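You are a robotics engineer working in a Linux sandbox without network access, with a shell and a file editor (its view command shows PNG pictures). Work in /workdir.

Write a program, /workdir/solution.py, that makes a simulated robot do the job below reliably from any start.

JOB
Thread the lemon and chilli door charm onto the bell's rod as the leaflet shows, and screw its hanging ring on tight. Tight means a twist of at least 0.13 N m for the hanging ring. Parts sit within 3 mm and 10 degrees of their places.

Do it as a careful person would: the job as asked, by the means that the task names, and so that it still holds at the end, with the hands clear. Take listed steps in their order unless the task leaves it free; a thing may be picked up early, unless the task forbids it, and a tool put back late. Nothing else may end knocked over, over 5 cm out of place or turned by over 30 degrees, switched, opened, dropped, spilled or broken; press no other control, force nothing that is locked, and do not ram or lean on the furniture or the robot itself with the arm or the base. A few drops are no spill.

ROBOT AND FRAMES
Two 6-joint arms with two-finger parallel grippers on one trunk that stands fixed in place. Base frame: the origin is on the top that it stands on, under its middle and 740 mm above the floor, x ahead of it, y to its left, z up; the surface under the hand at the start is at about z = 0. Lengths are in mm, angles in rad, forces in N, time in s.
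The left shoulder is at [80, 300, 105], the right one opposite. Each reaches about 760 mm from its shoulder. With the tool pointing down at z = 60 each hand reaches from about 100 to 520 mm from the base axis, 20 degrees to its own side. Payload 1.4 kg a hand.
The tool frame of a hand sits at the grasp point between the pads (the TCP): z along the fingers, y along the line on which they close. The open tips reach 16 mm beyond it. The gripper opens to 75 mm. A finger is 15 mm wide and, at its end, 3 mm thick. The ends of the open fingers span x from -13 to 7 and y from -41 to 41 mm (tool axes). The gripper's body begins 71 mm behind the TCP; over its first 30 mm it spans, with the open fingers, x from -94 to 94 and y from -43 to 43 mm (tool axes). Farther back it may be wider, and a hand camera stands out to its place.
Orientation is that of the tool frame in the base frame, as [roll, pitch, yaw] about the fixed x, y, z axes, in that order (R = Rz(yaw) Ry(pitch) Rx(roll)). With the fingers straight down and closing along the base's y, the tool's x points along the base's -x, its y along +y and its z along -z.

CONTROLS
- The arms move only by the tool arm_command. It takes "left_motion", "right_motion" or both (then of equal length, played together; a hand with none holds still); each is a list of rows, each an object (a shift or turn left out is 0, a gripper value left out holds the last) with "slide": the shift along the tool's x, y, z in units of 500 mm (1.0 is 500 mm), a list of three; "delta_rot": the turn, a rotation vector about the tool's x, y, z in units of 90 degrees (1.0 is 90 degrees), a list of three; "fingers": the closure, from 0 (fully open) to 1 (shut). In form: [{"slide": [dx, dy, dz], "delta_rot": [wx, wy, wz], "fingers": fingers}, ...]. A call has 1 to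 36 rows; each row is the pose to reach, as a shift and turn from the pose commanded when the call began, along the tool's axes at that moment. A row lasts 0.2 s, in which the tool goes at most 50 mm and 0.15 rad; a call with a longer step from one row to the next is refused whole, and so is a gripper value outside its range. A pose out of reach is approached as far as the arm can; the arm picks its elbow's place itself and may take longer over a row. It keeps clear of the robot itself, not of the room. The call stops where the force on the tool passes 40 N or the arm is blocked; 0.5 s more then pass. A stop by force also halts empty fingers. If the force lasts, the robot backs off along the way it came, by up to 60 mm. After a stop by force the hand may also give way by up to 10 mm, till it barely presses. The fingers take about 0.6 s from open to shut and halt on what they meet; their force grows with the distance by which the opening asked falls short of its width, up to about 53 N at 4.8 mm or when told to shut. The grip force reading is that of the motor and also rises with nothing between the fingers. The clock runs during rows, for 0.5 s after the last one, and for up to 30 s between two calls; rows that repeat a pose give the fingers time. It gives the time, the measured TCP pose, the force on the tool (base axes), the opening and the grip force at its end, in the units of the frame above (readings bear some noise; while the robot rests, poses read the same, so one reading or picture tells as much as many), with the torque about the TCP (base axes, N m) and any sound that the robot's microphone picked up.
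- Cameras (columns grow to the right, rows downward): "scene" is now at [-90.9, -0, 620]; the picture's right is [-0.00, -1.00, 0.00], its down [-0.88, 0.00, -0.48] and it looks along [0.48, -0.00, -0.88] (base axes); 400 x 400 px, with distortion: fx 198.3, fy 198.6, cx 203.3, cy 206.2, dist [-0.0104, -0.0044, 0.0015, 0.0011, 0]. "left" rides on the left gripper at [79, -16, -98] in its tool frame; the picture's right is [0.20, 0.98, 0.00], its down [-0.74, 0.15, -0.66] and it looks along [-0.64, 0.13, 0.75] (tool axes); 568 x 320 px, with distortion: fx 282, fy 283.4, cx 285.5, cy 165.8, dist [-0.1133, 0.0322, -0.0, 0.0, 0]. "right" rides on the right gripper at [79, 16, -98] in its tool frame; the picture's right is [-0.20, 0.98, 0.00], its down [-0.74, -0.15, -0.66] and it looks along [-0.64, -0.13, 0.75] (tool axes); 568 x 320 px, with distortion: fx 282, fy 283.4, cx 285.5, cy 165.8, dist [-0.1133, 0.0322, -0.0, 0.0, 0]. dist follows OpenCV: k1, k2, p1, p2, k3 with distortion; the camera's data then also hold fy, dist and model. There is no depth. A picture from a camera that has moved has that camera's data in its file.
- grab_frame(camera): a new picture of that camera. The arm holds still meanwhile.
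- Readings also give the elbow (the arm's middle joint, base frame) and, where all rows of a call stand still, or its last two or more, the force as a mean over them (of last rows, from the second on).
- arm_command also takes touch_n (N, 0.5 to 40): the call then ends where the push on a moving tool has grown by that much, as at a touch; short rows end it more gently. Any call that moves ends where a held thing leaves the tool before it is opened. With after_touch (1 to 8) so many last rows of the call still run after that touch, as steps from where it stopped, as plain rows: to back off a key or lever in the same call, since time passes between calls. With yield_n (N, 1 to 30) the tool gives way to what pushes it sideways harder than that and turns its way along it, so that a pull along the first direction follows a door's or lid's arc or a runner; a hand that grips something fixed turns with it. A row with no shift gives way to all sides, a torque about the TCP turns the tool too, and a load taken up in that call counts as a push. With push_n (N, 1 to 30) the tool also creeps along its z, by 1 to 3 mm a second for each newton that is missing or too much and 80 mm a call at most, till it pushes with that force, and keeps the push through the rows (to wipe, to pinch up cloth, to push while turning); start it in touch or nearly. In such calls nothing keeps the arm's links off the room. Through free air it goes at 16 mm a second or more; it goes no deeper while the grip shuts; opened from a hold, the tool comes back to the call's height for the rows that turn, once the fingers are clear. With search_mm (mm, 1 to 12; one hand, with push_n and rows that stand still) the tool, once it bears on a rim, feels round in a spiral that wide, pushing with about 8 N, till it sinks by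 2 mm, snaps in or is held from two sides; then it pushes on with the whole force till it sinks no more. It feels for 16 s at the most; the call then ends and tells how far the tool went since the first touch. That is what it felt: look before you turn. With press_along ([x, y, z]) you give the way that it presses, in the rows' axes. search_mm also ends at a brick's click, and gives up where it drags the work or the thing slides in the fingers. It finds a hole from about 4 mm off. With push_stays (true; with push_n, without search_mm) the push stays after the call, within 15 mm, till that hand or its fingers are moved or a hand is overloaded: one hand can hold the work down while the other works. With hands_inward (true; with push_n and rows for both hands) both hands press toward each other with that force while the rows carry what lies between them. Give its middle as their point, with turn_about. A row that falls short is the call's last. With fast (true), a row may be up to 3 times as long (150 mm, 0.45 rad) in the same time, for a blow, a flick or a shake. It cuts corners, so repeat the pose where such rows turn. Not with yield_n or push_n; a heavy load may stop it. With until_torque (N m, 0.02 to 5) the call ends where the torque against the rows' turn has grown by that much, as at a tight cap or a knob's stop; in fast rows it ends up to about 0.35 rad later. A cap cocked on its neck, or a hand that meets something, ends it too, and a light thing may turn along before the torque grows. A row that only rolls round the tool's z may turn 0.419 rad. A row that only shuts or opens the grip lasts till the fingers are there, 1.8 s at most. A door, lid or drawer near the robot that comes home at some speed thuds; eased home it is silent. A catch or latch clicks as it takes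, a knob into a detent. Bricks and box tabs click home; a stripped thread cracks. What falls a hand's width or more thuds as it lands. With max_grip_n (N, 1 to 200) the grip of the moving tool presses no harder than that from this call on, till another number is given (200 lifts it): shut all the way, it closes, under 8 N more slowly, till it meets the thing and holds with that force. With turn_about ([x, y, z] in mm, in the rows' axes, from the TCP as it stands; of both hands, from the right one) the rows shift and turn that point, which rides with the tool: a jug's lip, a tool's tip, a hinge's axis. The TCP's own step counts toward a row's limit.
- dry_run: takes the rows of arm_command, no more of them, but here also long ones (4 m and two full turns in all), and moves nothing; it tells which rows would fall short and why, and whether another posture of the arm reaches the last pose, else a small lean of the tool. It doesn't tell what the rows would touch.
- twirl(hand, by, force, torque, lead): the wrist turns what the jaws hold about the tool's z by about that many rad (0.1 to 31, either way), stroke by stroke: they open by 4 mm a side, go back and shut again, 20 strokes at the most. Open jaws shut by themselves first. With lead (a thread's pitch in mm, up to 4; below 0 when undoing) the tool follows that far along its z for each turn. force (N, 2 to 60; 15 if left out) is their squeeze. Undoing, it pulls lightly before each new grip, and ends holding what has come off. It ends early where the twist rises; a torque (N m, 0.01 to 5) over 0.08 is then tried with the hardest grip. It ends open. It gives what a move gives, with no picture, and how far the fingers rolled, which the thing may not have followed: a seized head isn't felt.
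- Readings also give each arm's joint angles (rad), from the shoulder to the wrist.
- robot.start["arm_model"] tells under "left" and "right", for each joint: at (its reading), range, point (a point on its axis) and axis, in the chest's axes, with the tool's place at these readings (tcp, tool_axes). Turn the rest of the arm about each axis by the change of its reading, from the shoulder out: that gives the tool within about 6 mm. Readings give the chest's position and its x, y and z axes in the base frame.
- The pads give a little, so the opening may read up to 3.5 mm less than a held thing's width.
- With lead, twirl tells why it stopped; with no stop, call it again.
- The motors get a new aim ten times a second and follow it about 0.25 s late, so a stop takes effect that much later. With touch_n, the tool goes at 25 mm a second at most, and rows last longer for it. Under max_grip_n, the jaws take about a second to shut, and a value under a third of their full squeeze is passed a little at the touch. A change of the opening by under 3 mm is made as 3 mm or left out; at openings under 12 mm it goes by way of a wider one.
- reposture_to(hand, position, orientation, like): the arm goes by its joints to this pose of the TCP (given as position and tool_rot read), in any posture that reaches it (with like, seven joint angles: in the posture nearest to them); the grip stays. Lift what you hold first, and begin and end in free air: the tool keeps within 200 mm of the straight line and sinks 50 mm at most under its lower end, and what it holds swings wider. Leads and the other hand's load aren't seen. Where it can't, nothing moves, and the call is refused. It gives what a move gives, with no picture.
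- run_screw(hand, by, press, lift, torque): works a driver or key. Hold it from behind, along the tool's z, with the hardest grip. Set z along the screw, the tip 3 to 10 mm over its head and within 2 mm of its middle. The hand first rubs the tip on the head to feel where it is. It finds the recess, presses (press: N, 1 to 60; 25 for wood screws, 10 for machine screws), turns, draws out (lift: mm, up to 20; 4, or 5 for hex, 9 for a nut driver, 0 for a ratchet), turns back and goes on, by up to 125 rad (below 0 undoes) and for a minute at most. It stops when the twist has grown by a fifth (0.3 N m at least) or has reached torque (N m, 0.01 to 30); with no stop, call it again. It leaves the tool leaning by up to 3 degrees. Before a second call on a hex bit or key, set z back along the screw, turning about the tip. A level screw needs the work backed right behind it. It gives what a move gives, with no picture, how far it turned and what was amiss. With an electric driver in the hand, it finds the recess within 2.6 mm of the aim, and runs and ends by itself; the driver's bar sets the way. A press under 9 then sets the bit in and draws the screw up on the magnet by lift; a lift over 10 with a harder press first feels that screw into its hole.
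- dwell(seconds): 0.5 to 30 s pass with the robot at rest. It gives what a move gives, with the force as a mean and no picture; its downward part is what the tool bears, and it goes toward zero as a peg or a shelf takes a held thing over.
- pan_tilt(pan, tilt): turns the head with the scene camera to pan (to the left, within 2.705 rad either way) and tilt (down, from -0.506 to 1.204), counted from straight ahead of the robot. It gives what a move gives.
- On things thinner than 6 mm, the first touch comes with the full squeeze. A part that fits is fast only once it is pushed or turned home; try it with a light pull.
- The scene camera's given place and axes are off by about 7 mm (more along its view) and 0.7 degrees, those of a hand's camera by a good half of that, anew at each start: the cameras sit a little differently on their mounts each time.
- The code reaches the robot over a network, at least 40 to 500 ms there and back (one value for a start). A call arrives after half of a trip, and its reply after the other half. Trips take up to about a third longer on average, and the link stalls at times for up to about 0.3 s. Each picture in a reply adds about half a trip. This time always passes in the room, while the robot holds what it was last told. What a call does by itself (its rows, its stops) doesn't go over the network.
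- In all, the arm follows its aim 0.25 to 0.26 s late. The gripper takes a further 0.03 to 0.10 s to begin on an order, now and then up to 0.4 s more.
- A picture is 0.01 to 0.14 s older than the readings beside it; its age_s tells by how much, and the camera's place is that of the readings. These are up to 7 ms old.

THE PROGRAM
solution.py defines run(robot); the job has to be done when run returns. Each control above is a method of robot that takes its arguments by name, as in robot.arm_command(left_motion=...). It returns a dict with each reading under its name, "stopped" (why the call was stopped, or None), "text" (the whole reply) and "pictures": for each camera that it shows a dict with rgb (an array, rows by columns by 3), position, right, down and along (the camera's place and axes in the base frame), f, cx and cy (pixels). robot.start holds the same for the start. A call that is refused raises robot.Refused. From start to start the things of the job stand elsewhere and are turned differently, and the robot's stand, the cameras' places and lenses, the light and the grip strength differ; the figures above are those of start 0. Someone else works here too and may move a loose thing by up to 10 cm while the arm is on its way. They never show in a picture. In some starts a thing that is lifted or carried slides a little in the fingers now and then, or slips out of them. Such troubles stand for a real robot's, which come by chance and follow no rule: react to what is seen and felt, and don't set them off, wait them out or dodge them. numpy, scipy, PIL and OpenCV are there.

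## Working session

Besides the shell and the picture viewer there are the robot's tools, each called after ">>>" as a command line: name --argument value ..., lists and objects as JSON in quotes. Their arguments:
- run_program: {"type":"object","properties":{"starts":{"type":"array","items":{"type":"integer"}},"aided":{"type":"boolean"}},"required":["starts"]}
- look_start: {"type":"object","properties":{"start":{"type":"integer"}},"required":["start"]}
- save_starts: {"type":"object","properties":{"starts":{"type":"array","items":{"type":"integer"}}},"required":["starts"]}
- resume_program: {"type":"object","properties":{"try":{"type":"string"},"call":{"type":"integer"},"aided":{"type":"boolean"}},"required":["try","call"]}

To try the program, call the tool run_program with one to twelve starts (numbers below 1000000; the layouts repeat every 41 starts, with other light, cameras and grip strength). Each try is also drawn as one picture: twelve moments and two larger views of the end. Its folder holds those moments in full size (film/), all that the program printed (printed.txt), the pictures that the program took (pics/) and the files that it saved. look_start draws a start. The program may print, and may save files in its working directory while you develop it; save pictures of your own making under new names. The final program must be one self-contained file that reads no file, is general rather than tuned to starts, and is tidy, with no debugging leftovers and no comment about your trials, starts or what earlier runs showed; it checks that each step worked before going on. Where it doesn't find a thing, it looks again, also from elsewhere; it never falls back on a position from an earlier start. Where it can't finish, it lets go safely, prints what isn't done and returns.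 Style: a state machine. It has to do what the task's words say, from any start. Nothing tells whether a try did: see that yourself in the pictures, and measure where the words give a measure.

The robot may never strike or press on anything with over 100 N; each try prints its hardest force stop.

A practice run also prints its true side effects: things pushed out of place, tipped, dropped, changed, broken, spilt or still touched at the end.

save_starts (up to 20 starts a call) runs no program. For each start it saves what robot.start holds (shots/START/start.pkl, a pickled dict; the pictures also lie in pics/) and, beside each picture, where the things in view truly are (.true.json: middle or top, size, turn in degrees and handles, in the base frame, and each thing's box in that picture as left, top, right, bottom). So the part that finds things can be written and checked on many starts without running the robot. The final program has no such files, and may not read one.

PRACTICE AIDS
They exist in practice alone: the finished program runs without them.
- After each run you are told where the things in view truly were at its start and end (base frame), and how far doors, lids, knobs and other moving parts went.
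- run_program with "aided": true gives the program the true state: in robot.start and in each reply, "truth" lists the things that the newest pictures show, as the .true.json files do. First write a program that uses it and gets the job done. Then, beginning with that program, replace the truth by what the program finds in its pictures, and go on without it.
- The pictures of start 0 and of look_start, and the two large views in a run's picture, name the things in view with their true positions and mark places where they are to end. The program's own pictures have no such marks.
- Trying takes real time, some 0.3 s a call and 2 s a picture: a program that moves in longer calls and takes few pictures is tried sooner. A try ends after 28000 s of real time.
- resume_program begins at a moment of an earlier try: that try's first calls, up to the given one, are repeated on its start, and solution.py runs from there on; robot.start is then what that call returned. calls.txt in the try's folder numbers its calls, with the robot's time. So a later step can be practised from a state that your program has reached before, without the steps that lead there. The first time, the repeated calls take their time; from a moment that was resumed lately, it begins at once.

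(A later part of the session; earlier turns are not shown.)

```bash
cd /workdir && cat src/50_room.py src/60_rig.py
```

```text
# ------------------------------------------------------------------------------ free space

SAFE_HEIGHT = 55.0                   # with the travel margin, this clears all that lies about
TRAVEL_MARGIN = 12.0
ARM_MARGIN = 12.0                    # the robot refuses to bring its arms nearer to each other
TABLE_SPOTS = np.stack(grid(np.arange(-100, 680, 40.0), np.arange(-680, 681, 40.0), [0.0]), axis=1)


def arm_balls(arm, q, width=None, carried=None, as_read=False):
    """Balls (n, m, 4) that fill an arm and its hand in the postures q (n, 6).

    Opening and load are the present ones, unless a width and carried balls are given.
    """
    links = arm.links(q) if as_read else arm.true_links(q)
    if width is None and arm.load is not None:
        carried = moved_balls(arm.grasp, arm.load.kind.balls)
    hand = hand_balls(arm.side, arm.width if width is None else width)
    if carried is not None:
        hand = np.vstack([hand, carried])
    p = arm.point
    limbs = [(1, balls_along(0.7 * p[1] + 0.3 * p[2], p[2], 44, 5)),
             (2, balls_along(p[2], p[3], 40, 7)), (3, balls_along(p[3], p[4], 43, 3)),
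             (4, balls_along(p[4], arm.wrist, 37, 2)[1:])]
    return np.concatenate([moved_balls(links[:, j], balls) for j, balls in limbs]
                          + [moved_balls(links[:, 5] @ arm.flange, hand)], axis=1)


def corner_gap(a, b):
    """Distance from a square corner, given the distances beyond its two faces."""
    return np.hypot(np.maximum(a, 0), np.maximum(b, 0)) + np.minimum(np.maximum(a, b), 0)


def slab_gap(T, half, top, points, rounding=0.0):
    """Distance of points from a slab that lies on the table."""
    x, y, z = np.moveaxis(mapped(inverse(T), points), -1, 0)
    aside = corner_gap(np.abs(x) - half[0] + rounding, np.abs(y) - half[1] + rounding)
    return corner_gap(aside - rounding, z - top)


def ball_gap(balls, others):
    """The least gap between each set of balls (n, m, 4) and the other balls (k, 4)."""
    gaps = np.full(len(balls), 999.0)
    for i, own in enumerate(balls):
        low, high = own[:, :3].min(axis=0) - 110, own[:, :3].max(axis=0) + 110
        near = others[np.all((others[:, :3] > low) & (others[:, :3] < high), axis=1)]
        if len(near):
            gaps[i] = np.min(cdist(own[:, :3], near[:, :3]) - own[:, 3:] - near[:, 3])
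    return gaps


def sight_gap(eyes, point, balls):
    """How far the lines of sight from the eyes to a point keep from the balls."""
    offsets = balls[:, :3] - point
    along = np.maximum(unit(eyes - point) @ offsets.T, 0)
    return np.min(np.sqrt(np.abs(dot(offsets, offsets) - along ** 2)) - balls[:, 3], axis=-1)


class Room:
    """Where the things stand, and how far a posture keeps from them."""

    def __init__(self, arms):
        self.arms = arms
        self.block = self.rod = self.board = self.tray = self.leaflet = None
        self.loose = []               # parts that lie about
        self.threaded = []            # parts on the rod, from the bottom up
        self.seen = np.zeros(len(TABLE_SPOTS), bool)
        self.caution = 0.0            # more room round the robot itself, after it refused a move

    def other(self, arm):
        return self.arms[arm is self.arms[0]]

    def forget(self, part):
        """Drop a part from the list; the table round it has to be looked at anew."""
        self.loose = [other for other in self.loose if other is not part]
        self.seen &= norm(TABLE_SPOTS - place(part.pose)) > 160

    def on_table(self, points, margin=0):
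        offset = mapped(inverse(self.block), points) - TABLE_MIDDLE
        return np.all(np.abs(offset[..., :2]) < TABLE_HALF - margin, axis=-1)

    def wall_gap(self, points):
        """Distance from the walls that may stand behind the table and at its ends."""
        x, y, _ = np.moveaxis(mapped(inverse(self.block), points) - TABLE_MIDDLE, -1, 0)
        return np.minimum(TABLE_HALF[0] - np.abs(x), TABLE_HALF[1] - y)

    def leaflet_gap(self, points):
        x, y, z = np.moveaxis(mapped(inverse(self.leaflet), points), -1, 0)
        face = z * np.sin(LEAFLET_LEAN) - (y - LEAFLET_FOOT) * np.cos(LEAFLET_LEAN)
        return np.maximum.reduce([face, np.abs(x) - LEAFLET_SIZE[0] / 2, z - 265])

    def floor(self, point):
        """The height of what lies under a point."""
        tops = [(self.block, BLOCK_HALF, BLOCK_TOP), (self.board, BOARD_HALF, BOARD_TOP),
                (self.tray, TRAY_HALF, TRAY_FLOOR)]
        return max([0.0] + [top for T, half, top in tops
                            if T is not None and slab_gap(T, half, 999, point) < 0])

    def depth_of(self, part):
        """How deep a part seems to reach into what it lies on."""
        return max(self.floor(ball[:3]) + ball[3] - ball[2] for ball in part.balls())

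    def gap(self, balls, floor=0.0, skip=()):
        """The least gap between each set of balls and the things, but for those to skip."""
        points = balls[..., :3]
        x, y, z = np.moveaxis(points, -1, 0)
        gaps = [z - floor, self.wall_gap(points) - 20, x + 200, np.hypot(x + 15, y) - 50,
                self.leaflet_gap(points) - 6, slab_gap(self.block, BLOCK_HALF, BLOCK_TOP, points)]
        others = [moved_balls(self.block, BELL_BALLS)]
        for arm in self.arms:
            gaps += [slab_gap(arm.foot, FOOT_HALF, FOOT_TOP, points),
                     slab_gap(arm.foot, [COLUMN_RADIUS] * 2, COLUMN_TOP, points, 30)]
        if self.board is not None:
            gaps.append(slab_gap(self.board, BOARD_HALF, BOARD_TOP, points))
            others.append(moved_balls(self.board, PEG_BALLS))
        if self.tray is not None:
            hollow = np.minimum(-slab_gap(self.tray, TRAY_HALF - 7, 999, points), z - TRAY_FLOOR)
            gaps.append(np.maximum(slab_gap(self.tray, TRAY_HALF, TRAY_RIM, points, 10), hollow))
        if "rod" not in skip:
            others.append(moved_balls(self.rod, ROD_BALLS))
        others += [part.balls() for part in self.loose + self.threaded if part not in skip]
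        solid = (np.minimum.reduce(gaps) - balls[..., 3]).min(axis=-1)
        return np.minimum(solid, ball_gap(balls, np.vstack(others)))

    def robot_gap(self, arm, balls, other_q):
        """How far an arm keeps from itself and from the other one in any of its postures.

        The robot refuses moves by its readings, so the balls are to be those as read.
        """
        other = self.other(arm)
        own, others = (balls_along(*each.point[:2], 59, 2) for each in (arm, other))
        others = np.vstack([others, *arm_balls(other, np.atleast_2d(other_q), as_read=True)])
        upper_arm = norm(balls[:, 15:, None, :3] - balls[:, None, :4, :3]) - balls[:, 15:, 3:] - 40
        foot = slab_gap(arm.foot, FOOT_HALF, COLUMN_TOP, balls[:, 12:, :3]) - balls[:, 12:, 3] - 5
        gaps = [ball_gap(balls[:, 12:], own), upper_arm.min(axis=(1, 2)), foot.min(axis=1),
                ball_gap(balls, others) - ARM_MARGIN]
        return np.minimum.reduce(gaps) - self.caution

    def clearance(self, arm, q, other_q=None):
        """How far the arm keeps from everything when it travels through the postures q."""
        other_q = self.other(arm).q if other_q is None else other_q
        gap = np.minimum(self.gap(arm_balls(arm, q), SAFE_HEIGHT),
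                         self.robot_gap(arm, arm_balls(arm, q, as_read=True), other_q))
        return np.where(arm.leeway(q) > 0.015, gap, -999)

    def spare(self, arm, q, width, skip, carried=None, slack=0.0):
        """The room to spare in close work, beyond a margin that grows away from the fingertips.

        Slack narrows the margin; at 1 the fingertips may brush things, and from 1.3 on it only
        lets the hand nearer to the robot itself.  The other arm is taken to be parked.
        """
        balls, read = arm_balls(arm, q, width, carried), arm_balls(arm, q, width, as_read=True)
        tips = mapped(arm.tool(q), 12 * Z)[:, None]
        margin = np.clip(0.06 * (norm(balls[..., :3] - tips) - width / 2), 0.4, 10)
        brush = min(slack, 1.3)
        balls[..., 3] += margin - brush * (0.4 * margin + 2)
        return np.minimum(self.gap(balls, -brush, skip),
                          self.robot_gap(arm, read, self.other(arm).parked) - 9 + 6 * slack)

    def choose_parking(self):
        """Give each arm a posture out to its side, clear of the walls."""
        for arm in self.arms:
            outward = np.arange(50, 121, 10) * DEG * arm.side
            spots = place(arm.foot) + turned(rot(Z, outward), [250, 0, 170])
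            q = arm.solve(pose(tool_axes(outward, 25 * DEG), spots))
            arm.parked = q[np.argmax(np.minimum(self.gap(arm_balls(arm, q)[:, 4:]), 40))]

    def move_block(self, T):
        """Note that the block stands at T, with all that is on it."""
        motion = T @ inverse(self.block)
        self.block, self.rod = T, motion @ self.rod
        for part in self.threaded:
            part.pose = motion @ part.pose

    def on_rod(self, height, yaw):
        """Poses on the rod; the yaw counts from the block's x axis."""
        return pose(axes(self.block) @ rot(Z, yaw), mapped(self.rod, np.multiply.outer(height, Z)))

    def yaw_of(self, T):
        return wrap(heading(T[:3, 0]) - heading(self.block[:3, 0]))

    def open_spots(self, part, radius, unseen=False):
        """Points on the table that were seen empty, with that much room round them."""
        spots = TABLE_SPOTS[(self.seen | unseen) & self.on_table(TABLE_SPOTS, 140)]
        balls = np.c_[spots + 3 * Z, np.full(len(spots), radius)][:, None]
        return spots[self.gap(balls, -999, [part]) > 0]

    def route(self, arm, start, goal, rng):
        """Postures between which straight joint moves lead freely from start to goal."""
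        ends = np.array([start, goal])
        needs = np.minimum(self.clearance(arm, ends) - 1.5, TRAVEL_MARGIN)

        def is_free(a, b):
            way = joint_line(arm, a, b, 12, 0.07)[::-1]
            from_ends = (np.abs(way[:, None] - ends) * JOINT_LEVER).sum(axis=-1)
            need = np.minimum(TRAVEL_MARGIN, (needs + 0.1 * from_ends).min(axis=1))
            return all(np.all(self.clearance(arm, way[k::4]) > need[k::4])
                       for k in range(min(4, len(way))))

        way = [start, goal] if is_free(start, goal) else way_round(start, goal, is_free, rng)
        if way is None:
            raise Setback(f"no free way for the {arm.name} arm")
        kept = [0]
        while kept[-1] < len(way) - 1:
            kept.append(next(k for k in reversed(range(len(way)))
                             if k == kept[-1] + 1 or is_free(way[kept[-1]], way[k])))
        return np.array(way)[kept]


JOINT_LEVER = np.array([400, 400, 300, 220, 180, 120])       # mm of travel for a rad, roughly


def way_round(start, goal, is_free, rng):
    """Grow a tree of free moves from either end till they meet.  Returns the postures, or None."""
    def nearest(tree, q):
        return tree[np.argmin(norm((np.array([path[-1] for path in tree]) - q) * JOINT_LEVER))]

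    trees = [[start]], [[goal]]
    for spread, order in zip(np.linspace(0.3, 1.2, 3000), itertools.cycle((1, -1))):
        own, other = trees[::order]
        target = start + rng.uniform(0, 1, 6) * (goal - start) + rng.normal(0, spread, 6)
        path = nearest(own, target)
        q = path[-1] + unit((target - path[-1]) * JOINT_LEVER) * rng.uniform(30, 200) / JOINT_LEVER
        if is_free(path[-1], q):
            own.append([*path, q])
            rest = nearest(other, q)
            if is_free(q, rest[-1]):
                return (own[-1] + rest[::-1])[::order]
    return None


def step_count(A, B, mm, rad):
    step = step_between(A, B)
    return int(max(norm(step[:3]) / mm, norm(step[3:]) / rad)) + 1


def straight_line(A, B, mm, rad):
    """Poses from A (left out) to B in steps no longer than given."""
    count = step_count(A, B, mm, rad)
    return nudged(A, np.arange(1, count + 1)[:, None] / count * step_between(A, B))


def joint_line(arm, a, b, mm, rad):
    """Postures from a (left out) to b, in steps of the tool no longer than about those given."""
    rough = arm.reading(np.linspace(a, b, 9))
    steps = step_between(rough[:-1], rough[1:])
    count = int(8 * max(norm(steps[:, :3]).max() / mm, norm(steps[:, 3:]).max() / rad)) + 1
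    return np.linspace(a, b, count + 1)[1:]
# ------------------------------------------------------------------------------ moving and looking

# A fading shake at the end of a move frees the joints from their friction.
SETTLING = np.array([(1 - k / 10) * np.array([np.cos(2.1 * k), np.sin(2.1 * k),
                                              np.cos(1.6 * k + 1)]) for k in range(1, 11)])
GRIP_N = 25


def rows_to(arm, poses, **more):
    """The rows of a command that leads through read poses."""
    steps = inverse(arm.aim) @ poses
    return [{"slide": list(shift / 500), "delta_rot": list(turn / (np.pi / 2)), **more}
            for shift, turn in zip(place(steps), rotvec(axes(steps)))]


def closure(width):
    return float(np.clip(1 - width / FULL_OPENING, 0, 1))


class Rig:
    """The robot's controls, in terms of true poses and free paths."""

    def __init__(self, robot):
        self.robot = robot
        self.arms = [Arm("left", robot.start), Arm("right", robot.start)]
        self.room = Room(self.arms)
        self.gains = {name: white_balance(picture)
                      for name, picture in robot.start["pictures"].items()}
        self.rng = np.random.default_rng(0)
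        self.stop = None              # why the last call ended early

    def command(self, arm, rows, **options):
        """One call for one arm.  Returns whether it ran to its end."""
        try:
            reply = self.robot.arm_command(**{arm.name + "_motion": rows}, **options)
        except self.robot.Refused as refusal:
            raise Setback(f"a move was refused: {refusal}") from refusal
        for each in self.arms:
            each.note(reply)
        short = [key for key in reply if "out of reach" in key]
        self.stop = reply["stopped"] or (short[0] if short else None)
        if self.stop:
            arm.aim = arm.read
        if "would meet" in reply["text"]:
            self.room.caution = min(self.room.caution + 6, 18)
        return not self.stop

    def play(self, arm, q, shake=0.0, **options):
        """Go through the postures q, a row for each; shake is the settling's size in mm."""
        poses = arm.reading(np.atleast_2d(q))
        if np.any(shake):
            poses = np.concatenate([poses, shifted(poses[-1], shake * SETTLING)])
        for part in np.array_split(poses, len(poses) // 31 + 1):
            if not self.command(arm, rows_to(arm, part), **options):
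                return False
            arm.aim = part[-1]
        if np.min(shake) >= 1:
            arm.aim = nudged(arm.aim, 0.5 * step_between(arm.aim, arm.read))
        return True

    def permits(self, reach):
        """Ask the robot whether the hand may go a way, and a little nearer to its arm's base."""
        arm, goal = reach.arm, reach.way[-1]
        inward = unit((arm.point[0] - place(goal)) * [1, 1, 0])
        q = arm.solve(np.array([*reach.way, shifted(goal, 2 * inward)]))
        poses = arm.reading(np.vstack([np.linspace(arm.q, q[0], 8)[1:-1], q]))
        rows = rows_to(arm, poses, fingers=closure(reach.opening))
        try:
            reply = self.robot.dry_run(**{arm.name + "_motion": rows})
        except self.robot.Refused:
            return False
        short = reply.get(f"{arm.name} hand would fall short", "").split("(")[0]
        return all(int(row) <= len(rows) - len(q) for row in re.findall(r"\d+", short))

    def aimed_at(self, arm):
        """The true pose that the last command stands for."""
        return arm.tool(arm.angles(arm.aim))

    def glide(self, arm, *goals, mm=12.0, rad=0.06, shake=0.0, **options):
        """Move the tool in straight lines.  Returns whether it got to the last goal."""
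        corners = [self.aimed_at(arm), *goals]
        q = arm.solve(np.concatenate([straight_line(a, b, mm, rad)
                                      for a, b in zip(corners, corners[1:])]))
        if arm.leeway(q).min() < -0.02:
            raise Setback(f"a straight move is out of the {arm.name} arm's reach")
        return self.play(arm, q, shake, **options)

    def withdraw(self, arm):
        """Take a hand out of close quarters, by the way that was noted when it went in."""
        way, arm.way_out, before = arm.way_out, [], arm.read
        if way and not self.glide(arm, *way, mm=8):
            if len(way) > 1 or arm.load or norm(place(arm.read - before)) > 2:
                arm.way_out = way[-1:]
            raise Setback(f"the {arm.name} arm was stopped: {self.stop}")

    def travel(self, arm, goal, shake=1.5):
        """Go to a posture along a free path."""
        self.withdraw(arm)
        nodes = self.room.route(arm, arm.angles(arm.aim), goal, self.rng)
        way = np.vstack([joint_line(arm, a, b, 28, 0.1) for a, b in zip(nodes, nodes[1:])])
        if not self.play(arm, way, shake):
            passed = np.vstack([nodes[0], way])[:np.argmin(norm(way - arm.q)) + 1]
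            arm.way_out = list(arm.tool(passed[:-4:-1]))
            raise Setback(f"the {arm.name} arm was stopped: {self.stop}")

    def set_opening(self, arm, width):
        self.command(arm, [{"fingers": closure(width)}])

    def grip(self, arm, force=GRIP_N):
        self.command(arm, [{"fingers": 1.0}], max_grip_n=force)

    def park(self, arm):
        """Put the arm out to its side, clear of the other arm and of the scene camera's view."""
        if np.abs(arm.parked - arm.q).max() > 0.05:
            self.travel(arm, arm.parked, shake=0)

    def look(self, arm):
        picture = self.robot.grab_frame(camera=arm.name)["pictures"][arm.name]
        view = View(picture, arm.tool() @ arm.lens, self.gains[arm.name])
        hand = [mapped(arm.tool(), piece) for piece in hand_pieces(arm.width)]
        view.hidden = view.cover(hand, 3)
        return view

    def look_from_head(self):
        picture = self.robot.grab_frame(camera="scene")["pictures"]["scene"]
        return View(picture, camera_pose(picture), self.gains["scene"])

    def turn_head(self, pan, tilt):
        self.robot.pan_tilt(pan=pan, tilt=tilt)

    def viewpoints(self, arm, target, distances, tilts, below=(10, 22), aside=12, count=600):
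        """Random postures in which the hand's camera sees a point beyond the fingertips.

        The ranges give its distance, the tool's tilt, and how many degrees the point lies below
        the camera's axis and to its side.
        """
        uniform = self.rng.uniform
        azimuth = heading(target - arm.point[0]) + uniform(-1.9, 1.9, count)
        R = tool_axes(azimuth, uniform(*tilts, count) * DEG)
        sight = unit(np.c_[np.tan(uniform(-aside, aside, count) * DEG),
                           -np.tan(uniform(*below, count) * DEG), np.ones(count)])
        in_tool = mapped(arm.lens, sight * uniform(*distances, (count, 1)))
        q = arm.solve(pose(R, target - turned(R, in_tool)))
        return q[arm.leeway(q) > 0.05]

    def would_show(self, arm, q, points):
        """Whether the points would show beside the open fingers, in each of the postures q."""
        view = View(self.robot.start["pictures"][arm.name], arm.lens, self.gains[arm.name])
        view.hidden = view.cover(hand_pieces(FULL_OPENING), 14)
        return view.shows(view.pixels(mapped(inverse(arm.tool(q)), points)), 14)

    def first_free(self, arm, q, merit, other_q=None):
        """Of the postures q, the best that keeps clear; the other arm may be given postures."""
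        for group in np.array_split(q[np.argsort(-merit)], len(q) // 20 + 1):
            if len(group):
                free = self.room.clearance(arm, group, other_q) > TRAVEL_MARGIN + 3
                if free.any():
                    return group[np.argmax(free)]
        return None
```

```bash
cd /workdir && cat src/75_parts.py; cat dev/t37.py; cat mk.sh; cat build.py
```

```text
# ------------------------------------------------------------------------------ the small parts

def robot_cover(view, room):
    """A mask of the robot.  It has no colour, so what is coloured stands in front of it."""
    feet, balls = [], [balls_along([-15, 0, 0], [-15, 0, 400], 58, 12)]
    for arm in room.arms:
        limbs = arm_balls(arm, arm.q[None])[0]
        own = norm(place(arm.tool() @ arm.lens) - place(view.pose)) < 1
        shoulder = mapped(arm.links(arm.q)[0], arm.point[1])
        balls += [limbs[:8] if own else limbs + [0, 0, 0, 6], [[*shoulder, 54]]]
        feet += [mapped(arm.foot, slab(FOOT_HALF + 2, FOOT_TOP)),
                 mapped(arm.foot, lathe((COLUMN_RADIUS + 4, 0), (COLUMN_RADIUS + 10, COLUMN_TOP)))]
    coloured = np.any([colour(view.image) > 0.5 for colour in (yellow, brass, red, green)], axis=0)
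    in_front = grown(grown(coloured.astype(np.uint8), -1), 6)
    return (view.cover(feet, 1) | view.cover_balls(np.vstack(balls))) & ~in_front


def clutter(view, room):
    """A mask of what looks like a part and is none: leaflet, bell, threaded parts and robot."""
    width, height = LEAFLET_SIZE + 8
    card = mapped(room.leaflet @ LEAFLET_CARD, box([-width / 2, 0, 0], [width / 2, 1, height]))
    bell = [mapped(room.block, lathe((31, 20), (31, 30), (20, 58), (8, BELL_TOP + 3))),
            mapped(room.rod, lathe((5, BELL_TOP), (5, ROD_TOP + 3)))]
    mask = view.cover([card] + bell, 1) | robot_cover(view, room)
    for part in room.threaded:
        mask |= view.cover_balls(part.balls() + [0, 0, 0, 3])
    return mask


def well_seen(view, room, points):
    """Whether points on the table lie near enough and are seen steeply enough."""
    sight = place(view.pose) - points
    return room.on_table(points) & (norm(sight) < 400) & (unit(sight)[..., 2] > 0.5)


def patch_depth(view, kind, free):
    """How many pixels each pixel lies inside (or outside) the patches of a kind's colour."""
    mask = grown(grown(((kind.shapes[0].colour(view.image) > 0.4) & free).astype(np.uint8), 1), -1)
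    contours, tree = cv2.findContours(mask, cv2.RETR_CCOMP, cv2.CHAIN_APPROX_SIMPLE)
    for contour, links in zip(contours, tree[0] if contours else []):
        if links[3] >= 0 and (kind is not RING or cv2.contourArea(contour) < 25):
            cv2.fillPoly(mask, [contour], 1)
    inside, outside = (cv2.distanceTransform(m, cv2.DIST_L2, 5) for m in (mask, 1 - mask))
    return np.where(mask, inside - 0.5, 0.5 - np.minimum(outside, 99))


def core_match(view, depth, kind, poses):
    """How well the patches fit round a kind's core in each pose: 1 at best."""
    middles = mapped(poses, kind.core[:, :3])
    inside = view.pick(depth, view.pixels(middles)) / view.scale(middles)
    return 1 - np.mean(np.minimum(np.abs(inside - kind.core[:, 3]) / (kind.core[:, 3] + 2), 2), -1)


def dark_spot(view, kind, middle):
    """The direction from a round part's middle to the darkest spot on it."""
    ways = unit(np.random.default_rng(0).normal(size=(3000, 3)))
    ways = ways[ways @ unit(place(view.pose) - middle) > 0.55]
    level, scale = np.log(view.image[..., 1] + 0.05), view.scale(middle)
    level = cv2.GaussianBlur(level, (0, 0), 1.5 * scale)
    dip = cv2.morphologyEx(level, cv2.MORPH_BLACKHAT, np.ones((2 * int(4.5 * scale) + 1,) * 2))
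    return ways[np.argmax(view.pick(dip, view.pixels(middle + 0.92 * kind.half * ways)))]


def guesses_at(view, depth, kind, point, floor, rng):
    """A few likely poses of a part whose fattest place is seen near a point."""
    rests = rot(Z, np.arange(24) * 15 * DEG)[:, None] @ axes(kind.rests)
    heights = floor + place(kind.rests)[:, 2]
    sight = point - place(view.pose)
    poses = pose(rests, point + sight * ((heights - point[2]) / sight[2])[:, None])
    if kind.round:
        spotted = pose(swing(Z, dark_spot(view, kind, point)), point)
        return [poses[0, 0], spotted, *poses[:12:3, 2], *poses[::6, 1]]
    guesses = []
    for options in poses.transpose(1, 0, 2, 3):
        for size in (1, 1, 0.5, 0.3):
            best = options[np.argsort(-core_match(view, depth, kind, options))[:8]]
            steps = rng.normal(0, size, (50, 8, 6)) * [5, 5, 0, 3 * DEG, 3 * DEG, 8 * DEG]
            options = np.concatenate([best, nudged(best, steps).reshape(-1, 4, 4)])
        guesses.append(options[np.argmax(core_match(view, depth, kind, options))])
    return [T for T in guesses if core_match(view, depth, kind, T) > 0.45]


def best_fit(kind, guesses, views, shift=(4, 4, 2.5)):
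    """The part that fits best from any of the guesses; its score is its outline's support."""
    turn = np.array([9, 4, 15] if kind in CHILLIES else [15, 15, 15]) * DEG
    bodies = [Body(kind.shapes + kind.mouths, T, (*shift, *turn), rot(Z, heading(T[:3, 0])))
              for T in guesses]
    for body in bodies:
        fit([body], views, (6, 5, 3, 2, 2))
    body = max(bodies, key=lambda body: body.support + body.closeness
               + 0.12 * (kind in CHILLIES and body.pose[2, 2] > 0.95))
    return Part(kind, body.pose, body.support)


def spot_parts(view, room, rng):
    """All loose parts that a picture shows nearly whole."""
    free, parts = view.hidden == 0, []
    for kind in KINDS:
        depth, fat = patch_depth(view, kind, free), kind.core[0, 3]
        rows, columns = np.nonzero((depth > 1.5) & (depth >= cv2.dilate(depth, np.ones((9, 9)))))
        for k in np.argsort(-depth[rows, columns]):
            pixel = np.array([columns[k], rows[k]])
            floor = room.floor(view.on_level(pixel, fat + 5)[0])
            point = view.on_level(pixel, floor + fat)[0]
            thickness = depth[rows[k], columns[k]] / view.scale(point)
            if not (view.pick(free, pixel) and 0.6 < thickness / fat < 1.45
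                    and well_seen(view, room, point)):
                continue
            guesses = guesses_at(view, depth, kind, point, floor, rng)
            if not guesses:
                continue
            part = best_fit(kind, guesses, [view])
            if part.score > 0.55 and view.shows(view.pixels(part.balls()[:, :3])).mean() > 0.8:
                parts.append(part)
                free &= view.silhouette(kind.shapes, part.pose, 2) == 0
    return parts


def colour_shows(view, part):
    """Whether a picture has a part's colour where the part is taken to lie."""
    reach = part.kind.core[0, 3] / 2 if part.kind.round else 1.5
    points = mapped(part.pose, part.kind.core[:, :3])[:, None] + hoop(0 * Z, Z, reach, 6)
    return part.kind.shapes[0].colour(view.pick(view.image, view.pixels(points))).mean() > 0.3


def find_on_rod(views, room, kind, heights, yaws):
    """The part that fits best on the rod at about one of the heights and yaws."""
    height, yaw = grid(heights, yaws)
    poses = room.on_rod(height, yaw)
    overlap, bodies = np.zeros(len(poses)), []
    for view in views:
        like = np.where(view.hidden, 0, np.sign(kind.shapes[0].colour(view.image) - 0.4))
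        overlap += [like[view.cover_balls(balls) > 0].sum()
                    for balls in moved_balls(poses, kind.balls * [1, 1, 1, 0.75])]
    while len(bodies) < 4 and overlap.max() > -np.inf:
        k = np.argmax(overlap)
        alike = (np.abs(height - height[k]) < 5) & (np.abs(wrap(yaw - yaw[k])) < 14 * DEG)
        overlap[alike] = -np.inf
        bodies.append(Body(kind.shapes, poses[k], (1.5, 1.5, 3, DEG, DEG, 10 * DEG)))
        fit(bodies[-1:], views, (round(6 * views[0].scale(place(poses[k]))), 6, 4, 3, 2))
    body = max(bodies, key=lambda body: body.support + body.closeness)
    return Part(kind, body.pose, body.support)


def levelled(part):
    """A part's pose, set straight as far as it lies nearly as it would on a flat top."""
    T = part.pose
    if part.kind in CHILLIES and not part.roll():
        T = T @ pose(rot(X, -np.arctan2(T[2, 1], T[2, 2])))
    ups = (part.kind.rests[:1] @ look_alikes(part.kind, 1))[:, 2, :3]
    up = ups[np.argmax(ups @ T[2, :3])]
    if angle_between(up, T[2, :3]) > (9 if part.kind.round else 4) * DEG:
        return T
    return T @ pose(swing(up, T[2, :3]))


def novelty(sight, earlier):
    """A merit for lines of sight that differ from the earlier ones."""
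    return 2 * angle_between(sight[:, None], np.reshape(earlier, (-1, 3))).min(axis=1, initial=0.8)


class Scout:
    """Keeps track of the loose parts with the hands' cameras."""

    def __init__(self, rig):
        self.rig, self.room = rig, rig.room

    def view_of(self, target, distances, tilts, merit, first=None):
        """A picture of a point; merit rates the lines of sight.  None if no hand can take one.

        Unless an arm to try first is given, that is the one on the point's side.
        """
        first = first or self.room.arms[int(target[1] < 20)]
        for arm in (first, self.room.other(first)):
            self.rig.park(self.room.other(arm))
            q = self.rig.viewpoints(arm, target, distances, tilts, (12, 20), 15, 1000)
            sight = unit(target - place(arm.tool(q) @ arm.lens))
            q = self.rig.first_free(arm, q, merit(sight) - 0.15 * norm(q - arm.q))
            if q is not None:
                self.rig.travel(arm, q)
                return self.rig.look(arm)
        return None

    def peer(self, target, distances, tilts, merit=lambda sight: -2 * sight[:, 2]):
        """Look at a point on the table; returns the picture and the loose parts in it."""
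        view = self.view_of(target, distances, tilts, merit)
        return view, self.take_stock(view) if view else []

    def rod_views(self, arm, height, distances, along):
        """Up to three pictures of a spot on the rod, from different sides across a direction."""
        target, sights = mapped(self.room.rod, height * Z), []

        def merit(sight):
            return novelty(sight, sights) - 4 * np.abs(sight[:, 2] + 0.5) - np.abs(sight @ along)

        for _ in range(3):
            view = self.view_of(target, distances, (10, 50), merit, arm)
            if view is not None:
                sights.append(unit(target - place(view.pose)))
                yield view

    def inspect_rod(self, step, arm):
        """Measure a step's part on the rod; None if it shows from no side."""
        heights = np.arange(step.seat, ROD_TOP + 4, 4)
        yaws = [0.0] if step.kind.round else np.arange(45) * 8 * DEG
        along = 0 * X if step.yaw is None else self.room.on_rod(0, step.yaw)[:3, 0]
        for view in self.rod_views(arm, step.seat, (175, 230), along):
            part = find_on_rod([view], self.room, step.kind, heights, yaws)
            if part.score > 0.45:
                return part
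        return None

    def inspect_chillies(self, arm):
        """Measure how the threaded chillies are turned; the upper ones hide the lower ones."""
        room = self.room
        stack = [(step, part) for step, part in zip(STEPS, room.threaded) if part.kind in CHILLIES]
        middle = np.mean([step.seat for step, _ in stack]) - 8
        views = list(self.rod_views(arm, middle, (205, 250), 0 * X))
        if not views:
            raise Setback("there is no place from which to see the chillies")
        for step, part in reversed(stack):
            seen = find_on_rod(views, room, part.kind, [step.seat], np.arange(45) * 8 * DEG)
            if seen.score < 0.35:
                raise Setback(f"a {part.kind.name} does not show on the rod")
            part.pose = room.on_rod(step.seat, room.yaw_of(seen.pose))
            for view in views:
                view.hide(part.kind.shapes, seen.pose)
        return stack

    def take_stock(self, view):
        """Bring the list of loose parts up to date with a picture; returns the parts seen."""
        room = self.room
        view.hidden = view.hidden | clutter(view, room)
        found = spot_parts(view, room, self.rig.rng)

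        def in_view(points):
            return well_seen(view, room, points) & view.shows(view.pixels(points), 1)

        def outdated(part):
            if any(new.kind is part.kind and norm(place(new.pose) - place(part.pose)) < 16
                   for new in found):
                return True
            return in_view(part.balls()[:, :3]).all() and not colour_shows(view, part)

        room.loose = [part for part in room.loose if not outdated(part)] + found
        room.seen |= in_view(TABLE_SPOTS[:, None] + hoop(8 * Z, Z, 35, 6)).all(axis=1)
        return found

    def search(self, kind, near):
        """Look over the table, outward from a point, till a part of that kind is known."""
        room = self.room
        left = room.gap(np.c_[TABLE_SPOTS + 40 * Z, 0 * TABLE_SPOTS[:, 0]][:, None]) > 5
        left &= room.on_table(TABLE_SPOTS, 35)
        while not any(part.kind is kind for part in room.loose):
            left &= ~room.seen
            if not left.any():
                room.seen[:] = False
                raise Setback(f"no {kind.name} is in sight", weight=7)
            spot = TABLE_SPOTS[left][np.argmin(norm(TABLE_SPOTS[left] - near))]
            left &= norm(TABLE_SPOTS - spot) > 45
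            self.peer(spot, (270, 340), (-10, 25))
        return [part for part in room.loose if part.kind is kind]

    def inspect(self, part):
        """Measure a part in close pictures from different sides; returns it as measured.

        A round part's axis is sure only from a picture that looks into its hole.
        """
        kind, views, guesses, sights, measured = part.kind, [], [], [], False

        def merit(sight):
            value = novelty(sight, sights) - sight[:, 2]
            if kind.round:
                value += 2 * ramp(np.abs(sight @ part.pose[:3, 2]), 0.4, 0.7)
            return value

        for _ in range(4):
            middle = part.balls()[:, :3].mean(axis=0)
            view, found = self.peer(middle, (190, 240), (-10, 32), merit)
            if view is None:
                break
            measured = False
            sights.append(unit(middle - place(view.pose)))
            same = [new for new in found
                    if new.kind is kind and norm(place(new.pose) - place(part.pose)) < 25]
            if not same and part not in self.room.loose:
                break
            part = same[0] if same else part
            views.append(view)
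            guesses.append(part.pose)
            if len(views) >= 2:
                rolled = part.pose @ pose(rot(X, -part.roll()) @ axes(kind.rests))
                joint = best_fit(kind, guesses + list(rolled) * (kind in CHILLIES), views[-3:])
                measured = joint.score > 0.7
            if measured:
                part.pose, part.score = levelled(joint), joint.score
                part.sunk = np.clip(self.room.depth_of(part), -2, 3.5)
                part.pose = shifted(part.pose, part.sunk * Z)
                if not kind.round or np.abs(sights[-3:] @ part.pose[:3, 2]).max() > 0.6:
                    break
        if not measured:
            self.room.forget(part)
            raise Setback(f"the {kind.name} could not be measured")
        return part
from w2 import *
ims=[]
def get(run,call,kind,near):
    rig,L=at(run,call); n,k,x=L['log'][call-1]; assert n=='grab_frame'; a=rig.arms[k['camera']=='right']; rig.robot=type('R',(),{'grab_frame':lambda s,camera:x})()
    part=min([p for p in rig.room.loose if p.kind is kind],key=lambda p:norm(place(p.pose)[:2]-place(a.tool())[:2]))
    return rig,a,part
if __name__=='__main__':
  for run,call,kind in [('048_start331',51,BEAD),('048_start331',85,BEAD),('048_start335',269,RED)]:
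    rig,a,part=get(run,call,kind,None); v=rig.look(a).pin()
    b=Body(kind.shapes+kind.mouths,part.pose,(3,3,1,.005,.005,2*DEG)); fit([b],[v],(8,6,4,3,2)); print(b.support,place(b.pose-part.pose))
    ims.append(draw(v,[(kind.shapes,b.pose)],place(part.pose),60,400))
  cv2.imwrite('v.png',np.hstack(ims)[...,::-1])
#!/bin/sh
# dev build; optional argument: the RESUME tuple
cd /workdir; { echo "RESUME=${1:-None}"; tail -n +2 dev/j.py; } > dev/jr.py; python build.py jr; python -c "import solution"
import glob,sys
def source(): return '\n\n\n'.join(open(f).read().strip('\n') for f in sorted(glob.glob('/workdir/src/*.py')))+'\n'
if __name__=='__main__':
    s=source(); open('/workdir/dev/S.py','w').write(s)
    if len(sys.argv)>1:
        if sys.argv[1]=='final': open('/workdir/solution.py','w').write(s)
        else: open('/workdir/solution.py','w').write(s+'\n\n'+open('/workdir/dev/hooks.py').read()+'\n\n'+open(f'/workdir/dev/{sys.argv[1]}.py').read())
```

```bash
cd /workdir && cat dev/hooks.py dev/j.py dev/w2.py; ls runs | tail -15; ls runs/048_start331; sed -n 1,40p runs/048_start331/dev.txt | cut -c1-200
```

```text
import re, pickle, time, traceback, sys
np.set_printoptions(precision=2, suppress=True, linewidth=170)
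import builtins
def print(*a,**k):
    with open('dev.txt','a') as f: builtins.print(*a,file=f)
    if a and re.match('The charm|calls|Traceback',str(a[0])): builtins.print(*a)
class Recorder:
    def __init__(s, robot): s._r=robot; s.start=robot.start; s.Refused=robot.Refused; s.log=[]; s.truth={}; s.t=0; s.base=0; s.last=[]; s.reply={}; s.see(robot.start)
    def see(s, r):
        s.t=r.get('t',s.t)
        if r.get('truth'): s.last=r['truth']
    def __getattr__(s, n):
        f=getattr(s._r,n)
        def g(**k):
            r=f(**k); s.log.append((n,k,{a:b for a,b in r.items() if a not in('text',) or n!='arm_command' or r.get('stopped') or 'sound' in b or 'heard' in b})); s.see(r); s.reply=r
            if re.search('thud|crack|click|heard|sound',r.get('text','')): print('   HEARD',len(s.log)+s.base,re.findall('.{0,40}(?:thud|crack|click|heard|sound).{0,40}',r['text'])[:1])
            return r
        return g
    def th(s,name): return [t for t in s.last if t['name']==name]
    def ths(s,*names): return ' | '.join(f"{t['name'].split()[-1]} {t['centre']} y{t['yaw']} t{t['tilt']}" for n in names for t in s.th(n))
    def save(s):
        for n,k,x in s.log:
            for p in (x.get('pictures') or {}).values():
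                if n=='grab_frame' and p['rgb'].ndim==3: p['rgb']=cv2.imencode('.jpg',p['rgb'],[cv2.IMWRITE_JPEG_QUALITY,98,cv2.IMWRITE_JPEG_SAMPLING_FACTOR,cv2.IMWRITE_JPEG_SAMPLING_FACTOR_444])[1]
            if n!='grab_frame': x.pop('pictures',None)
        pickle.dump(dict(start=s.start,log=s.log),open('log.pkl','wb'))
def recorded(f):
    def run(robot):
        r=Recorder(robot); t=time.time()
        try: f(r)
        except Exception: print(traceback.format_exc()[-1500:])
        finally: r.save(); print('calls',len(r.log),'t',r.t,'real',round(time.time()-t),'cpu',round(time.process_time()))
    return run
NAMES={'coal bead':'coal bead','lemon':'resin lemon','green chilli':'resin chilli','red chilli':'resin chilli','hanging ring':'hanging ring'}
CENTRE={'coal bead':[0,0,0],'lemon':[0,0,0],'green chilli':[3.6,2.,0],'red chilli':[3.6,2.,0],'hanging ring':[0,0,14.6]}
def versus(robot,kind,T):
    c=mapped(T,CENTRE[kind.name]); ts=robot.th(NAMES[kind.name]) if hasattr(robot,'last') else []
    if not ts: return f'{kind.name[:5]} {c.round(0)} ?'
    t=min(ts,key=lambda t:norm(c-t['centre'])); s=f"{kind.name[:5]} {c.round(0)} err {(c-t['centre']).round(1)} tilt {angle_between(T[:3,2],Z)/DEG:.0f}/{t['tilt']}"
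    return s+('' if kind.round else f" yaw {wrap(heading(T[:3,0])-t['yaw']*DEG)/DEG:.0f}")
def azt(T): return f"az{wrap(heading(T[:3,1])-np.pi/2)/DEG:.0f} t{np.arctan2(-T[2,0],-T[2,2])/DEG:.0f} r{np.arcsin(T[2,1])/DEG:.0f}"
def snapshot(rig,tag,extra=None):
    P=lambda p:(p.kind.name,p.pose,p.score); room=rig.room
    d=dict(extra=extra,start=rig.first,gains=rig.gains,room={k:getattr(room,k) for k in('block','rod','board','tray','leaflet','seen')},loose=[P(p) for p in room.loose],threaded=[P(p) for p in room.threaded],
           arms=[dict(cal=a.calibration,load=a.load and P(a.load),**{k:getattr(a,k) for k in('aim','read','q','width','grasp','held_width','way_out')}) for a in rig.arms])
    pickle.dump(d,open(f'state_{tag}.pkl','wb'))
def restore(robot,f,base=0):
    d=pickle.load(open(f,'rb')); robot.start=d['start']; robot.base=base; rig=Rig(robot); rig.first=d['start']; rig.extra=d.get('extra'); K={k.name:k for k in KINDS}; P=lambda p:Part(K[p[0]],p[1],p[2])
    vars(rig.room).update(d['room']); rig.room.loose=[P(p) for p in d['loose']]; rig.room.threaded=[P(p) for p in d['threaded']]
    for a,s in zip(rig.arms,d['arms']): a.set_calibration(s.pop('cal')); l=s.pop('load'); a.load=l and P(l); vars(a).update(s)
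    rig.room.choose_parking()
    return rig
def quick(robot,k):
    rig=Rig(robot); rig.first=robot.start; room=rig.room; import json,glob
    T={t['name']:t for f in glob.glob(f'/workdir/shots/{k}/pics/*.true.json') for t in json.load(open(f))['things']}
    F=lambda n:pose(rot(Z,T[n]['yaw']*DEG),[*T[n]['centre'][:2],0])
    room.block=room.rod=F('threading block'); room.board=F('lemon board'); room.tray=F('chilli tray'); room.leaflet=F('charm leaflet')
    for a,c in zip(rig.arms,pickle.load(open(f'/workdir/dev/cal_start{k}.pkl','rb'))): a.set_calibration(c)
    return rig
def draw(view,items,at=None,r=None,px=400,gam=.8):
    im=(255*np.clip(view.image*.6,0,1)**gam).astype(np.uint8); im[view.hidden>0]=im[view.hidden>0]*[1,.8,1]
    c=view.pixels(np.array(at,float)); rr=r*view.scale(np.array(at,float)); k=px/(2*rr); o=c-rr
    im=cv2.warpAffine(im,np.array([[k,0,(.5-o[0])*k-.5],[0,k,(.5-o[1])*k-.5]]),(px,px),flags=cv2.INTER_CUBIC)
    for shapes,T in items:
        for sh in shapes:
            p,u,n=view.outline(sh,T)
            if not len(p): continue
            m,c=view.edges(u,n,sh.colour,2)
            for a,cc,mm in zip((u-o+.5)*k-.5,c,m): cv2.circle(im,tuple(int(v) for v in np.rint(a*4)),3,(0,255,255) if cc>.25 and abs(mm)<1.2 else (255,0,255),-1,cv2.LINE_AA,2)
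    return np.ascontiguousarray(im[::-1,::-1,::-1])
SHEET=[]
def sheet(ims,label='',cols=6):
    for im in ims: cv2.putText(im,f'{len(SHEET)} {label}',(3,13),0,.45,(0,0,255),1); SHEET.append(im)
    o=SHEET+[SHEET[0]*0]*(-len(SHEET)%cols)
    for j in range(0,len(o),24): cv2.imwrite(f'sheet{j//24}.png',np.vstack([np.hstack(o[i:i+cols]) for i in range(j,min(j+24,len(o)),cols)]))
def watch(cls,name,after):
    f=getattr(cls,name)
    def g(s,*a,**k):
        try: r=f(s,*a,**k)
        except Setback as e:
            try: after(s,None,*a,**k)
            except Exception: pass
            raise
        after(s,r,*a,**k); return r
    setattr(cls,name,g)
def _sight(s,r,arm,*a):
    own,side,part,rod=s.debug; tip=mapped(rod.pose,ROD_TOP*Z); k=arm.load.kind
    print('   sight',f'{part.support:.2f} {rod.support:.2f}',part.matched.round(),rod.matched.round(),'miss',(mapped(part.pose,-k.half*Z)-tip).round(1),'lean',(part.pose[:2,2]/DEG).round(1),'tip',tip.round(1))
    if r is None or min(part.support,rod.support)<.7: sheet([draw(v,[(b.shapes,b.pose) for b in(part,rod)],(tip+place(part.pose))/2,55 if k in(GREEN,RED) else 45,280) for v in(own,side)],k.name[:5])
watch(Hands,'sight_on_rod',_sight)
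_hb=Hands.held_body; HB=[]
def held_body(s,*a): HB.append(_hb(s,*a)); return HB[-1]
Hands.held_body=held_body
_mg=Hands.measure_grasp
def measure_grasp(s,arm):
    HB.clear(); r=_mg(s,arm); m=max(b.support for b in HB)
    if m<.62: print('   grasp support',arm.load.kind.name,round(m,2))
    return r
Hands.measure_grasp=measure_grasp
RESUME=None   # (try, tag, call)
import os
def _log(job,name):
    f=getattr(Job,name)
    def g(s):
        R=s.rig.robot; t,c=R.t,time.process_time()
        try: r=f(s)
        except Setback as e:
            if name=='find': snapshot(s.rig,len(R.log)+R.base,dict(state='FIND',arm=s.reach and s.reach.arm.name,**{k:getattr(s,k) for k in('count','facing','tight','last_seen')}))
            print(f'{R.t:5.0f} #{len(R.log)+R.base} {name} FAILED',*[f'{a.name[0]} w{a.width} F{a.force} q{a.q}' for a in s.rig.arms if s.rig.stop and a.name in s.rig.stop],{k:v for k,v in R.reply.items() if 'sound' in k or 'heard' in k} or ''); raise
        room=s.room; x=''
        if name=='calibrate': x=f'{place(room.block)} '+' '.join(str((a.calibration[:6]/DEG).round(1)) for a in room.arms)+f' board {room.board is not None and place(room.board).round()} tray {room.tray is not None and place(room.tray).round()} leaf {place(room.leaflet).round()}'
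        if name=='find': q=s.reach; x=f'{versus(R,s.part.kind,s.part.pose)} {s.part.score:.2f} {q.arm.name} {azt(q.way[-1])} w{q.width:.0f}+{q.opening-q.width:.0f}'
        if name in('check_grasp','pass_over'): a=s.reach.arm; x=f'w {a.width} {versus(R,s.part.kind,a.tool()@a.grasp)}'
        if name=='line_up' and r is State.THREAD: x=f'{azt(s.reach.arm.tool())} depth {s.descent.depth:.0f}'
        if name=='check': p=room.threaded[-1]; x=f'{versus(R,p.kind,p.pose)} {p.score:.2f} z {p.pose[2,3]:.1f} yaw {room.yaw_of(p.pose)/DEG:.1f} {R.ths("bell rod")}'
        print(f'{R.t:5.0f} #{len(R.log)+R.base} {name} [{R.t-t:.0f}s cpu {time.process_time()-c:.0f}] {x}')
        if name in('calibrate','check','run_down','tighten','lay_down','find'):
            tag=len(R.log)+R.base; snapshot(s.rig,tag,dict(state='FIND' if name=='find' else r.name,arm=s.reach and s.reach.arm.name,**{k:getattr(s,k) for k in('count','facing','tight','last_seen')}))
        return r
    setattr(Job,name,g)
for _s in State:
    if _s is not State.DONE: _log(Job,_s.name.lower())
def _ring(s,r):
    R=s.rig.robot; t=(R.th('hanging ring') or [None])[0]; C=sorted(R.th('resin chilli'),key=lambda t:-t['centre'][2]); B=(R.th('bell rod') or [None])[0]
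    print(f'   ring {s.ring.pose[2,3]-6.5:.1f} gap {s.gap_below():.1f} yaw {heading(s.ring.pose[:3,0])/DEG:.0f} xy {place(s.ring.pose)[:2].round(1)} chilli {heading(s.chilli.pose[:3,0])/DEG:.0f} turn {r and round(r/DEG)} {SC[-2:]}',*(['|',t['foot_top_z'][0],t['yaw'],t['tilt'],[int(c['yaw']) for c in C],B and B['yaw']] if t else []))
watch(Screwing,'sight',_ring)
watch(Screwing,'stroke',lambda s,r,*a:print(f'   = stroke {np.round(a,2)} twist {r and round(r[0],2)} w {WID}',WID.clear() or ''))
WID=[]; watch(Screwing,'sweep',lambda s,r,*a:WID.extend(([] if WID else [f'az{(s.azimuth-s.middle)/DEG:.0f}'])+[s.arm.width]))
def _stack(s,r,*a):
    R=s.rig.robot; C=sorted(R.th('resin chilli'),key=lambda t:t['centre'][2]); b=heading(s.room.block[:3,0])/DEG
    print('   stack',[round(wrap(s.room.yaw_of(p.pose)-st.yaw)/DEG) for st,p in r or []],SC[-5:],'true',[round(wrap((c['yaw']+2-b)*DEG-st.yaw)/DEG) for c,st in zip([c for c in C if c['centre'][2]>120],STEPS[2:7])],R.ths('hanging ring'))
watch(Scout,'inspect_chillies',_stack)
watch(Hands,'nudge',lambda s,r,arm,way:print('   nudge',arm.name,azt(way[3]),mapped(way[3],12*Z).round()))
_fr=find_on_rod
def find_on_rod(views,room,kind,heights,yaws):
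    p=_fr(views,room,kind,heights,yaws)
    if len(heights)>1 or p is None or p.score<.42: sheet([draw(view,[(kind.shapes,p.pose)] if p else [],mapped(room.rod,heights[0]*Z),62,280) for view in views],f'{kind.name[:5]} {p and round(p.score,2)}')
    SC.append(p and round(float(p.score),2))
    return p
SC=[]
_bf=best_fit
def best_fit(kind,guesses,views,*a):
    p=_bf(kind,guesses,views,*a)
    if len(views)>1 and (kind is RING or p.score<.75 or p.roll()): sheet([draw(v,[(kind.shapes,p.pose)],p.balls()[:,:3].mean(0),55 if kind in CHILLIES else 40,280) for v in views[-2:]],f'insp {p.score:.2f}')
    return p
@recorded
def run(robot):
    if not RESUME: job=Job(robot); job.rig.first=robot.start; exec(open('/workdir/dev/x.py').read() if os.path.exists('/workdir/dev/x.py') else '',dict(globals(),job=job)); return job.run()
    rig=restore(robot,f'/workdir/runs/{RESUME[0]}/state_{RESUME[1]}.pkl',RESUME[2]); job=Job(robot); job.rig=rig; job.room=rig.room; job.scout=Scout(rig); job.hands=Hands(rig,job.scout)
    d=dict(rig.extra or {}); d.update(RESUME[3] if len(RESUME)>3 else {}); first=State[d.pop('state')]; a=d.pop('arm'); job.reach=a and Reach(rig.arms[a=='right'],None,None,None,None); vars(job).update(d)
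    if first in(State.TIGHTEN,State.SQUARE_UP): job.screwing=Screwing(rig); rig.withdraw(job.screwing.arm); job.screwing.sight()
    job.survey=lambda:first
    if os.path.exists('/workdir/dev/x.py'): exec(open('/workdir/dev/x.py').read(),dict(globals(),job=job))
    job.run()
from d import *
class Rb:
    def __init__(s,st): s.start=st
def restore(run,tag):
    d=pickle.load(open(f'/workdir/runs/{run}/state_{tag}.pkl','rb')); rig=Rig(Rb(d['start'])); K={k.name:k for k in KINDS}; P=lambda p:Part(K[p[0]],p[1],p[2])
    vars(rig.room).update(d['room']); rig.room.loose=[P(p) for p in d['loose']]; rig.room.threaded=[P(p) for p in d['threaded']]
    for a,s in zip(rig.arms,d['arms']): a.set_calibration(s.pop('cal')); l=s.pop('load'); a.load=l and P(l); vars(a).update(s)
    if hasattr(rig.room,'choose_parking'): rig.room.choose_parking()
    return rig
def at(run,call):
    import re
    tags=sorted(int(re.findall(r'state_(\d+)',f)[0]) for f in glob.glob(f'/workdir/runs/{run}/state_*')); rig=restore(run,max(t for t in tags if t<=call)); L=load(run)
    x=[x for n,k,x in L['log'][:call] if n=='arm_command'][-1]
    for a in rig.arms: a.note(x)
    return rig,L
if __name__=='__main__':
  for run,call,i in [('036_start208',53,0),('036_start208',410,0),('036_start223',315,1),('036_start208',429,0),('036_start208',439,0),('036_start208',478,0)]:
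    rig,L=at(run,call); a=rig.arms[i]; room=rig.room
    B=arm_balls(a,a.q[None],as_read=True); T=arm_balls(a,a.q[None])
    print(run,call,'robot gap',room.robot_gap(a,B,room.other(a).q),'cam',(B[0,-1,:3]-a.point[0]*[1,1,0]).round(),'wall',(mapped(inverse(room.block),T[0,:,:3])[:,1]+T[0,:,3]).max().round())
    foot=pose(p=a.point[0]*[1,1,0]); print('   foot',[(slab_gap(foot,np.array(h),t,B[0,:,:3])-B[0,:,3])[5:].min().round() for h,t in [([38,102],22),([42,48],70),([38,102],67)]],'mast',(np.hypot(B[0,:,0]+15,B[0,:,1])-50-B[0,:,3]).min().round())
047_start331
047_start332
047_start333
048_start324
048_start331
048_start334
048_start335
048_start336
048_start337
048_start338
048_start339
048_start340
048_start341
048_start342
048_start343
calls.txt
dev.txt
film.png
log.pkl
printed.txt
sheet0.png
solution.py
state_110.pkl
state_120.pkl
state_124.pkl
state_139.pkl
state_150.pkl
state_154.pkl
state_165.pkl
state_170.pkl
state_187.pkl
state_192.pkl
state_220.pkl
state_224.pkl
state_249.pkl
state_256.pkl
state_261.pkl
state_267.pkl
state_272.pkl
state_278.pkl
state_283.pkl
state_288.pkl
state_293.pkl
state_298.pkl
state_303.pkl
state_308.pkl
state_313.pkl
state_318.pkl
state_323.pkl
state_328.pkl
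state_334.pkl
state_339.pkl
state_344.pkl
state_349.pkl
state_354.pkl
state_359.pkl
state_364.pkl
state_369.pkl
state_37.pkl
state_374.pkl
state_379.pkl
state_45.pkl
state_64.pkl
state_80.pkl
state_90.pkl
state_94.pkl
    9 #4 survey [9s cpu 2] 
  106 #37 calibrate [97s cpu 7] [244.37 -52.3    0.  ] [-0.6 -0.3  0.  -4.7 -1.5  0.8] [ 0.3  0.7 -0.1  2.3  1.6  1.5] board [109.  97.   0.] tray [ 419. -164.    0.] leaf [510. 118.   0.]
  138 #45 find [32s cpu 3] coal  [ 31. 126.  18.] err [-1.3  1.1 -0.3] tilt 0/0 0.88 right az176 t35 r-0 w23+16
  163 #51 pick FAILED 
PICK: the coal bead is not where it lay
  163 #51 recover [0s cpu 0] 
  211 #64 find [48s cpu 4] coal  [ 31. 124.  18.] err [-1.1 -0.6 -0.3] tilt 0/0 0.95 right az174 t35 r0 w23+16
  231 #69 pick FAILED 
PICK: the coal bead is not where it lay
  231 #69 recover [0s cpu 0] 
  268 #80 find [37s cpu 3] coal  [ 31. 125.  18.] err [-1.   0.1 -0.3] tilt 0/0 0.90 right az168 t35 r-0 w23+16
  287 #85 pick FAILED 
PICK: the coal bead is not where it lay
  287 #85 recover [0s cpu 0] 
  309 #90 find FAILED 
FIND: the coal bead could not be measured
  309 #90 recover [0s cpu 0] 
  324 #94 find [14s cpu 2] coal  [ 31. 125.  18.] err [-0.7  0.5 -0.3] tilt 0/0 0.89 right az168 t35 r0 w23+16
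  348 #100 pick FAILED 
PICK: the coal bead is not where it lay
  348 #100 recover [0s cpu 0] 
  384 #110 find [36s cpu 3] coal  [ 31. 125.  18.] err [-0.8  0.1 -0.3] tilt 0/0 0.94 right az169 t35 r-0 w23+16
  404 #115 pick FAILED 
PICK: the coal bead is not where it lay
  404 #115 recover [0s cpu 0] 
  426 #120 find FAILED 
FIND: the coal bead could not be measured
  426 #120 recover [0s cpu 0] 
  440 #124 find [14s cpu 2] coal  [ 32. 125.  18.] err [-0.5  0.3 -0.3] tilt 0/0 0.88 right az174 t35 r0 w23+16
  465 #130 pick FAILED 
PICK: the coal bead is not where it lay
  465 #130 recover [0s cpu 0] 
  501 #139 find [36s cpu 3] coal  [ 31. 126.  18.] err [-1.   0.6 -0.3] tilt 0/0 0.84 right az164 t35 r-0 w23+16
  526 #145 pick FAILED 
PICK: the coal bead is not where it lay
  526 #145 recover [0s cpu 0] 
  547 #150 find FAILED 
FIND: the coal bead could not be measured
  547 #150 recover [0s cpu 0] 
  561 #154 find [14s cpu 3] coal  [ 31. 125.  18.] err [-0.7 -0.2 -0.3] tilt 0/0 0.89 right az177 t35 r0 w23+16
```

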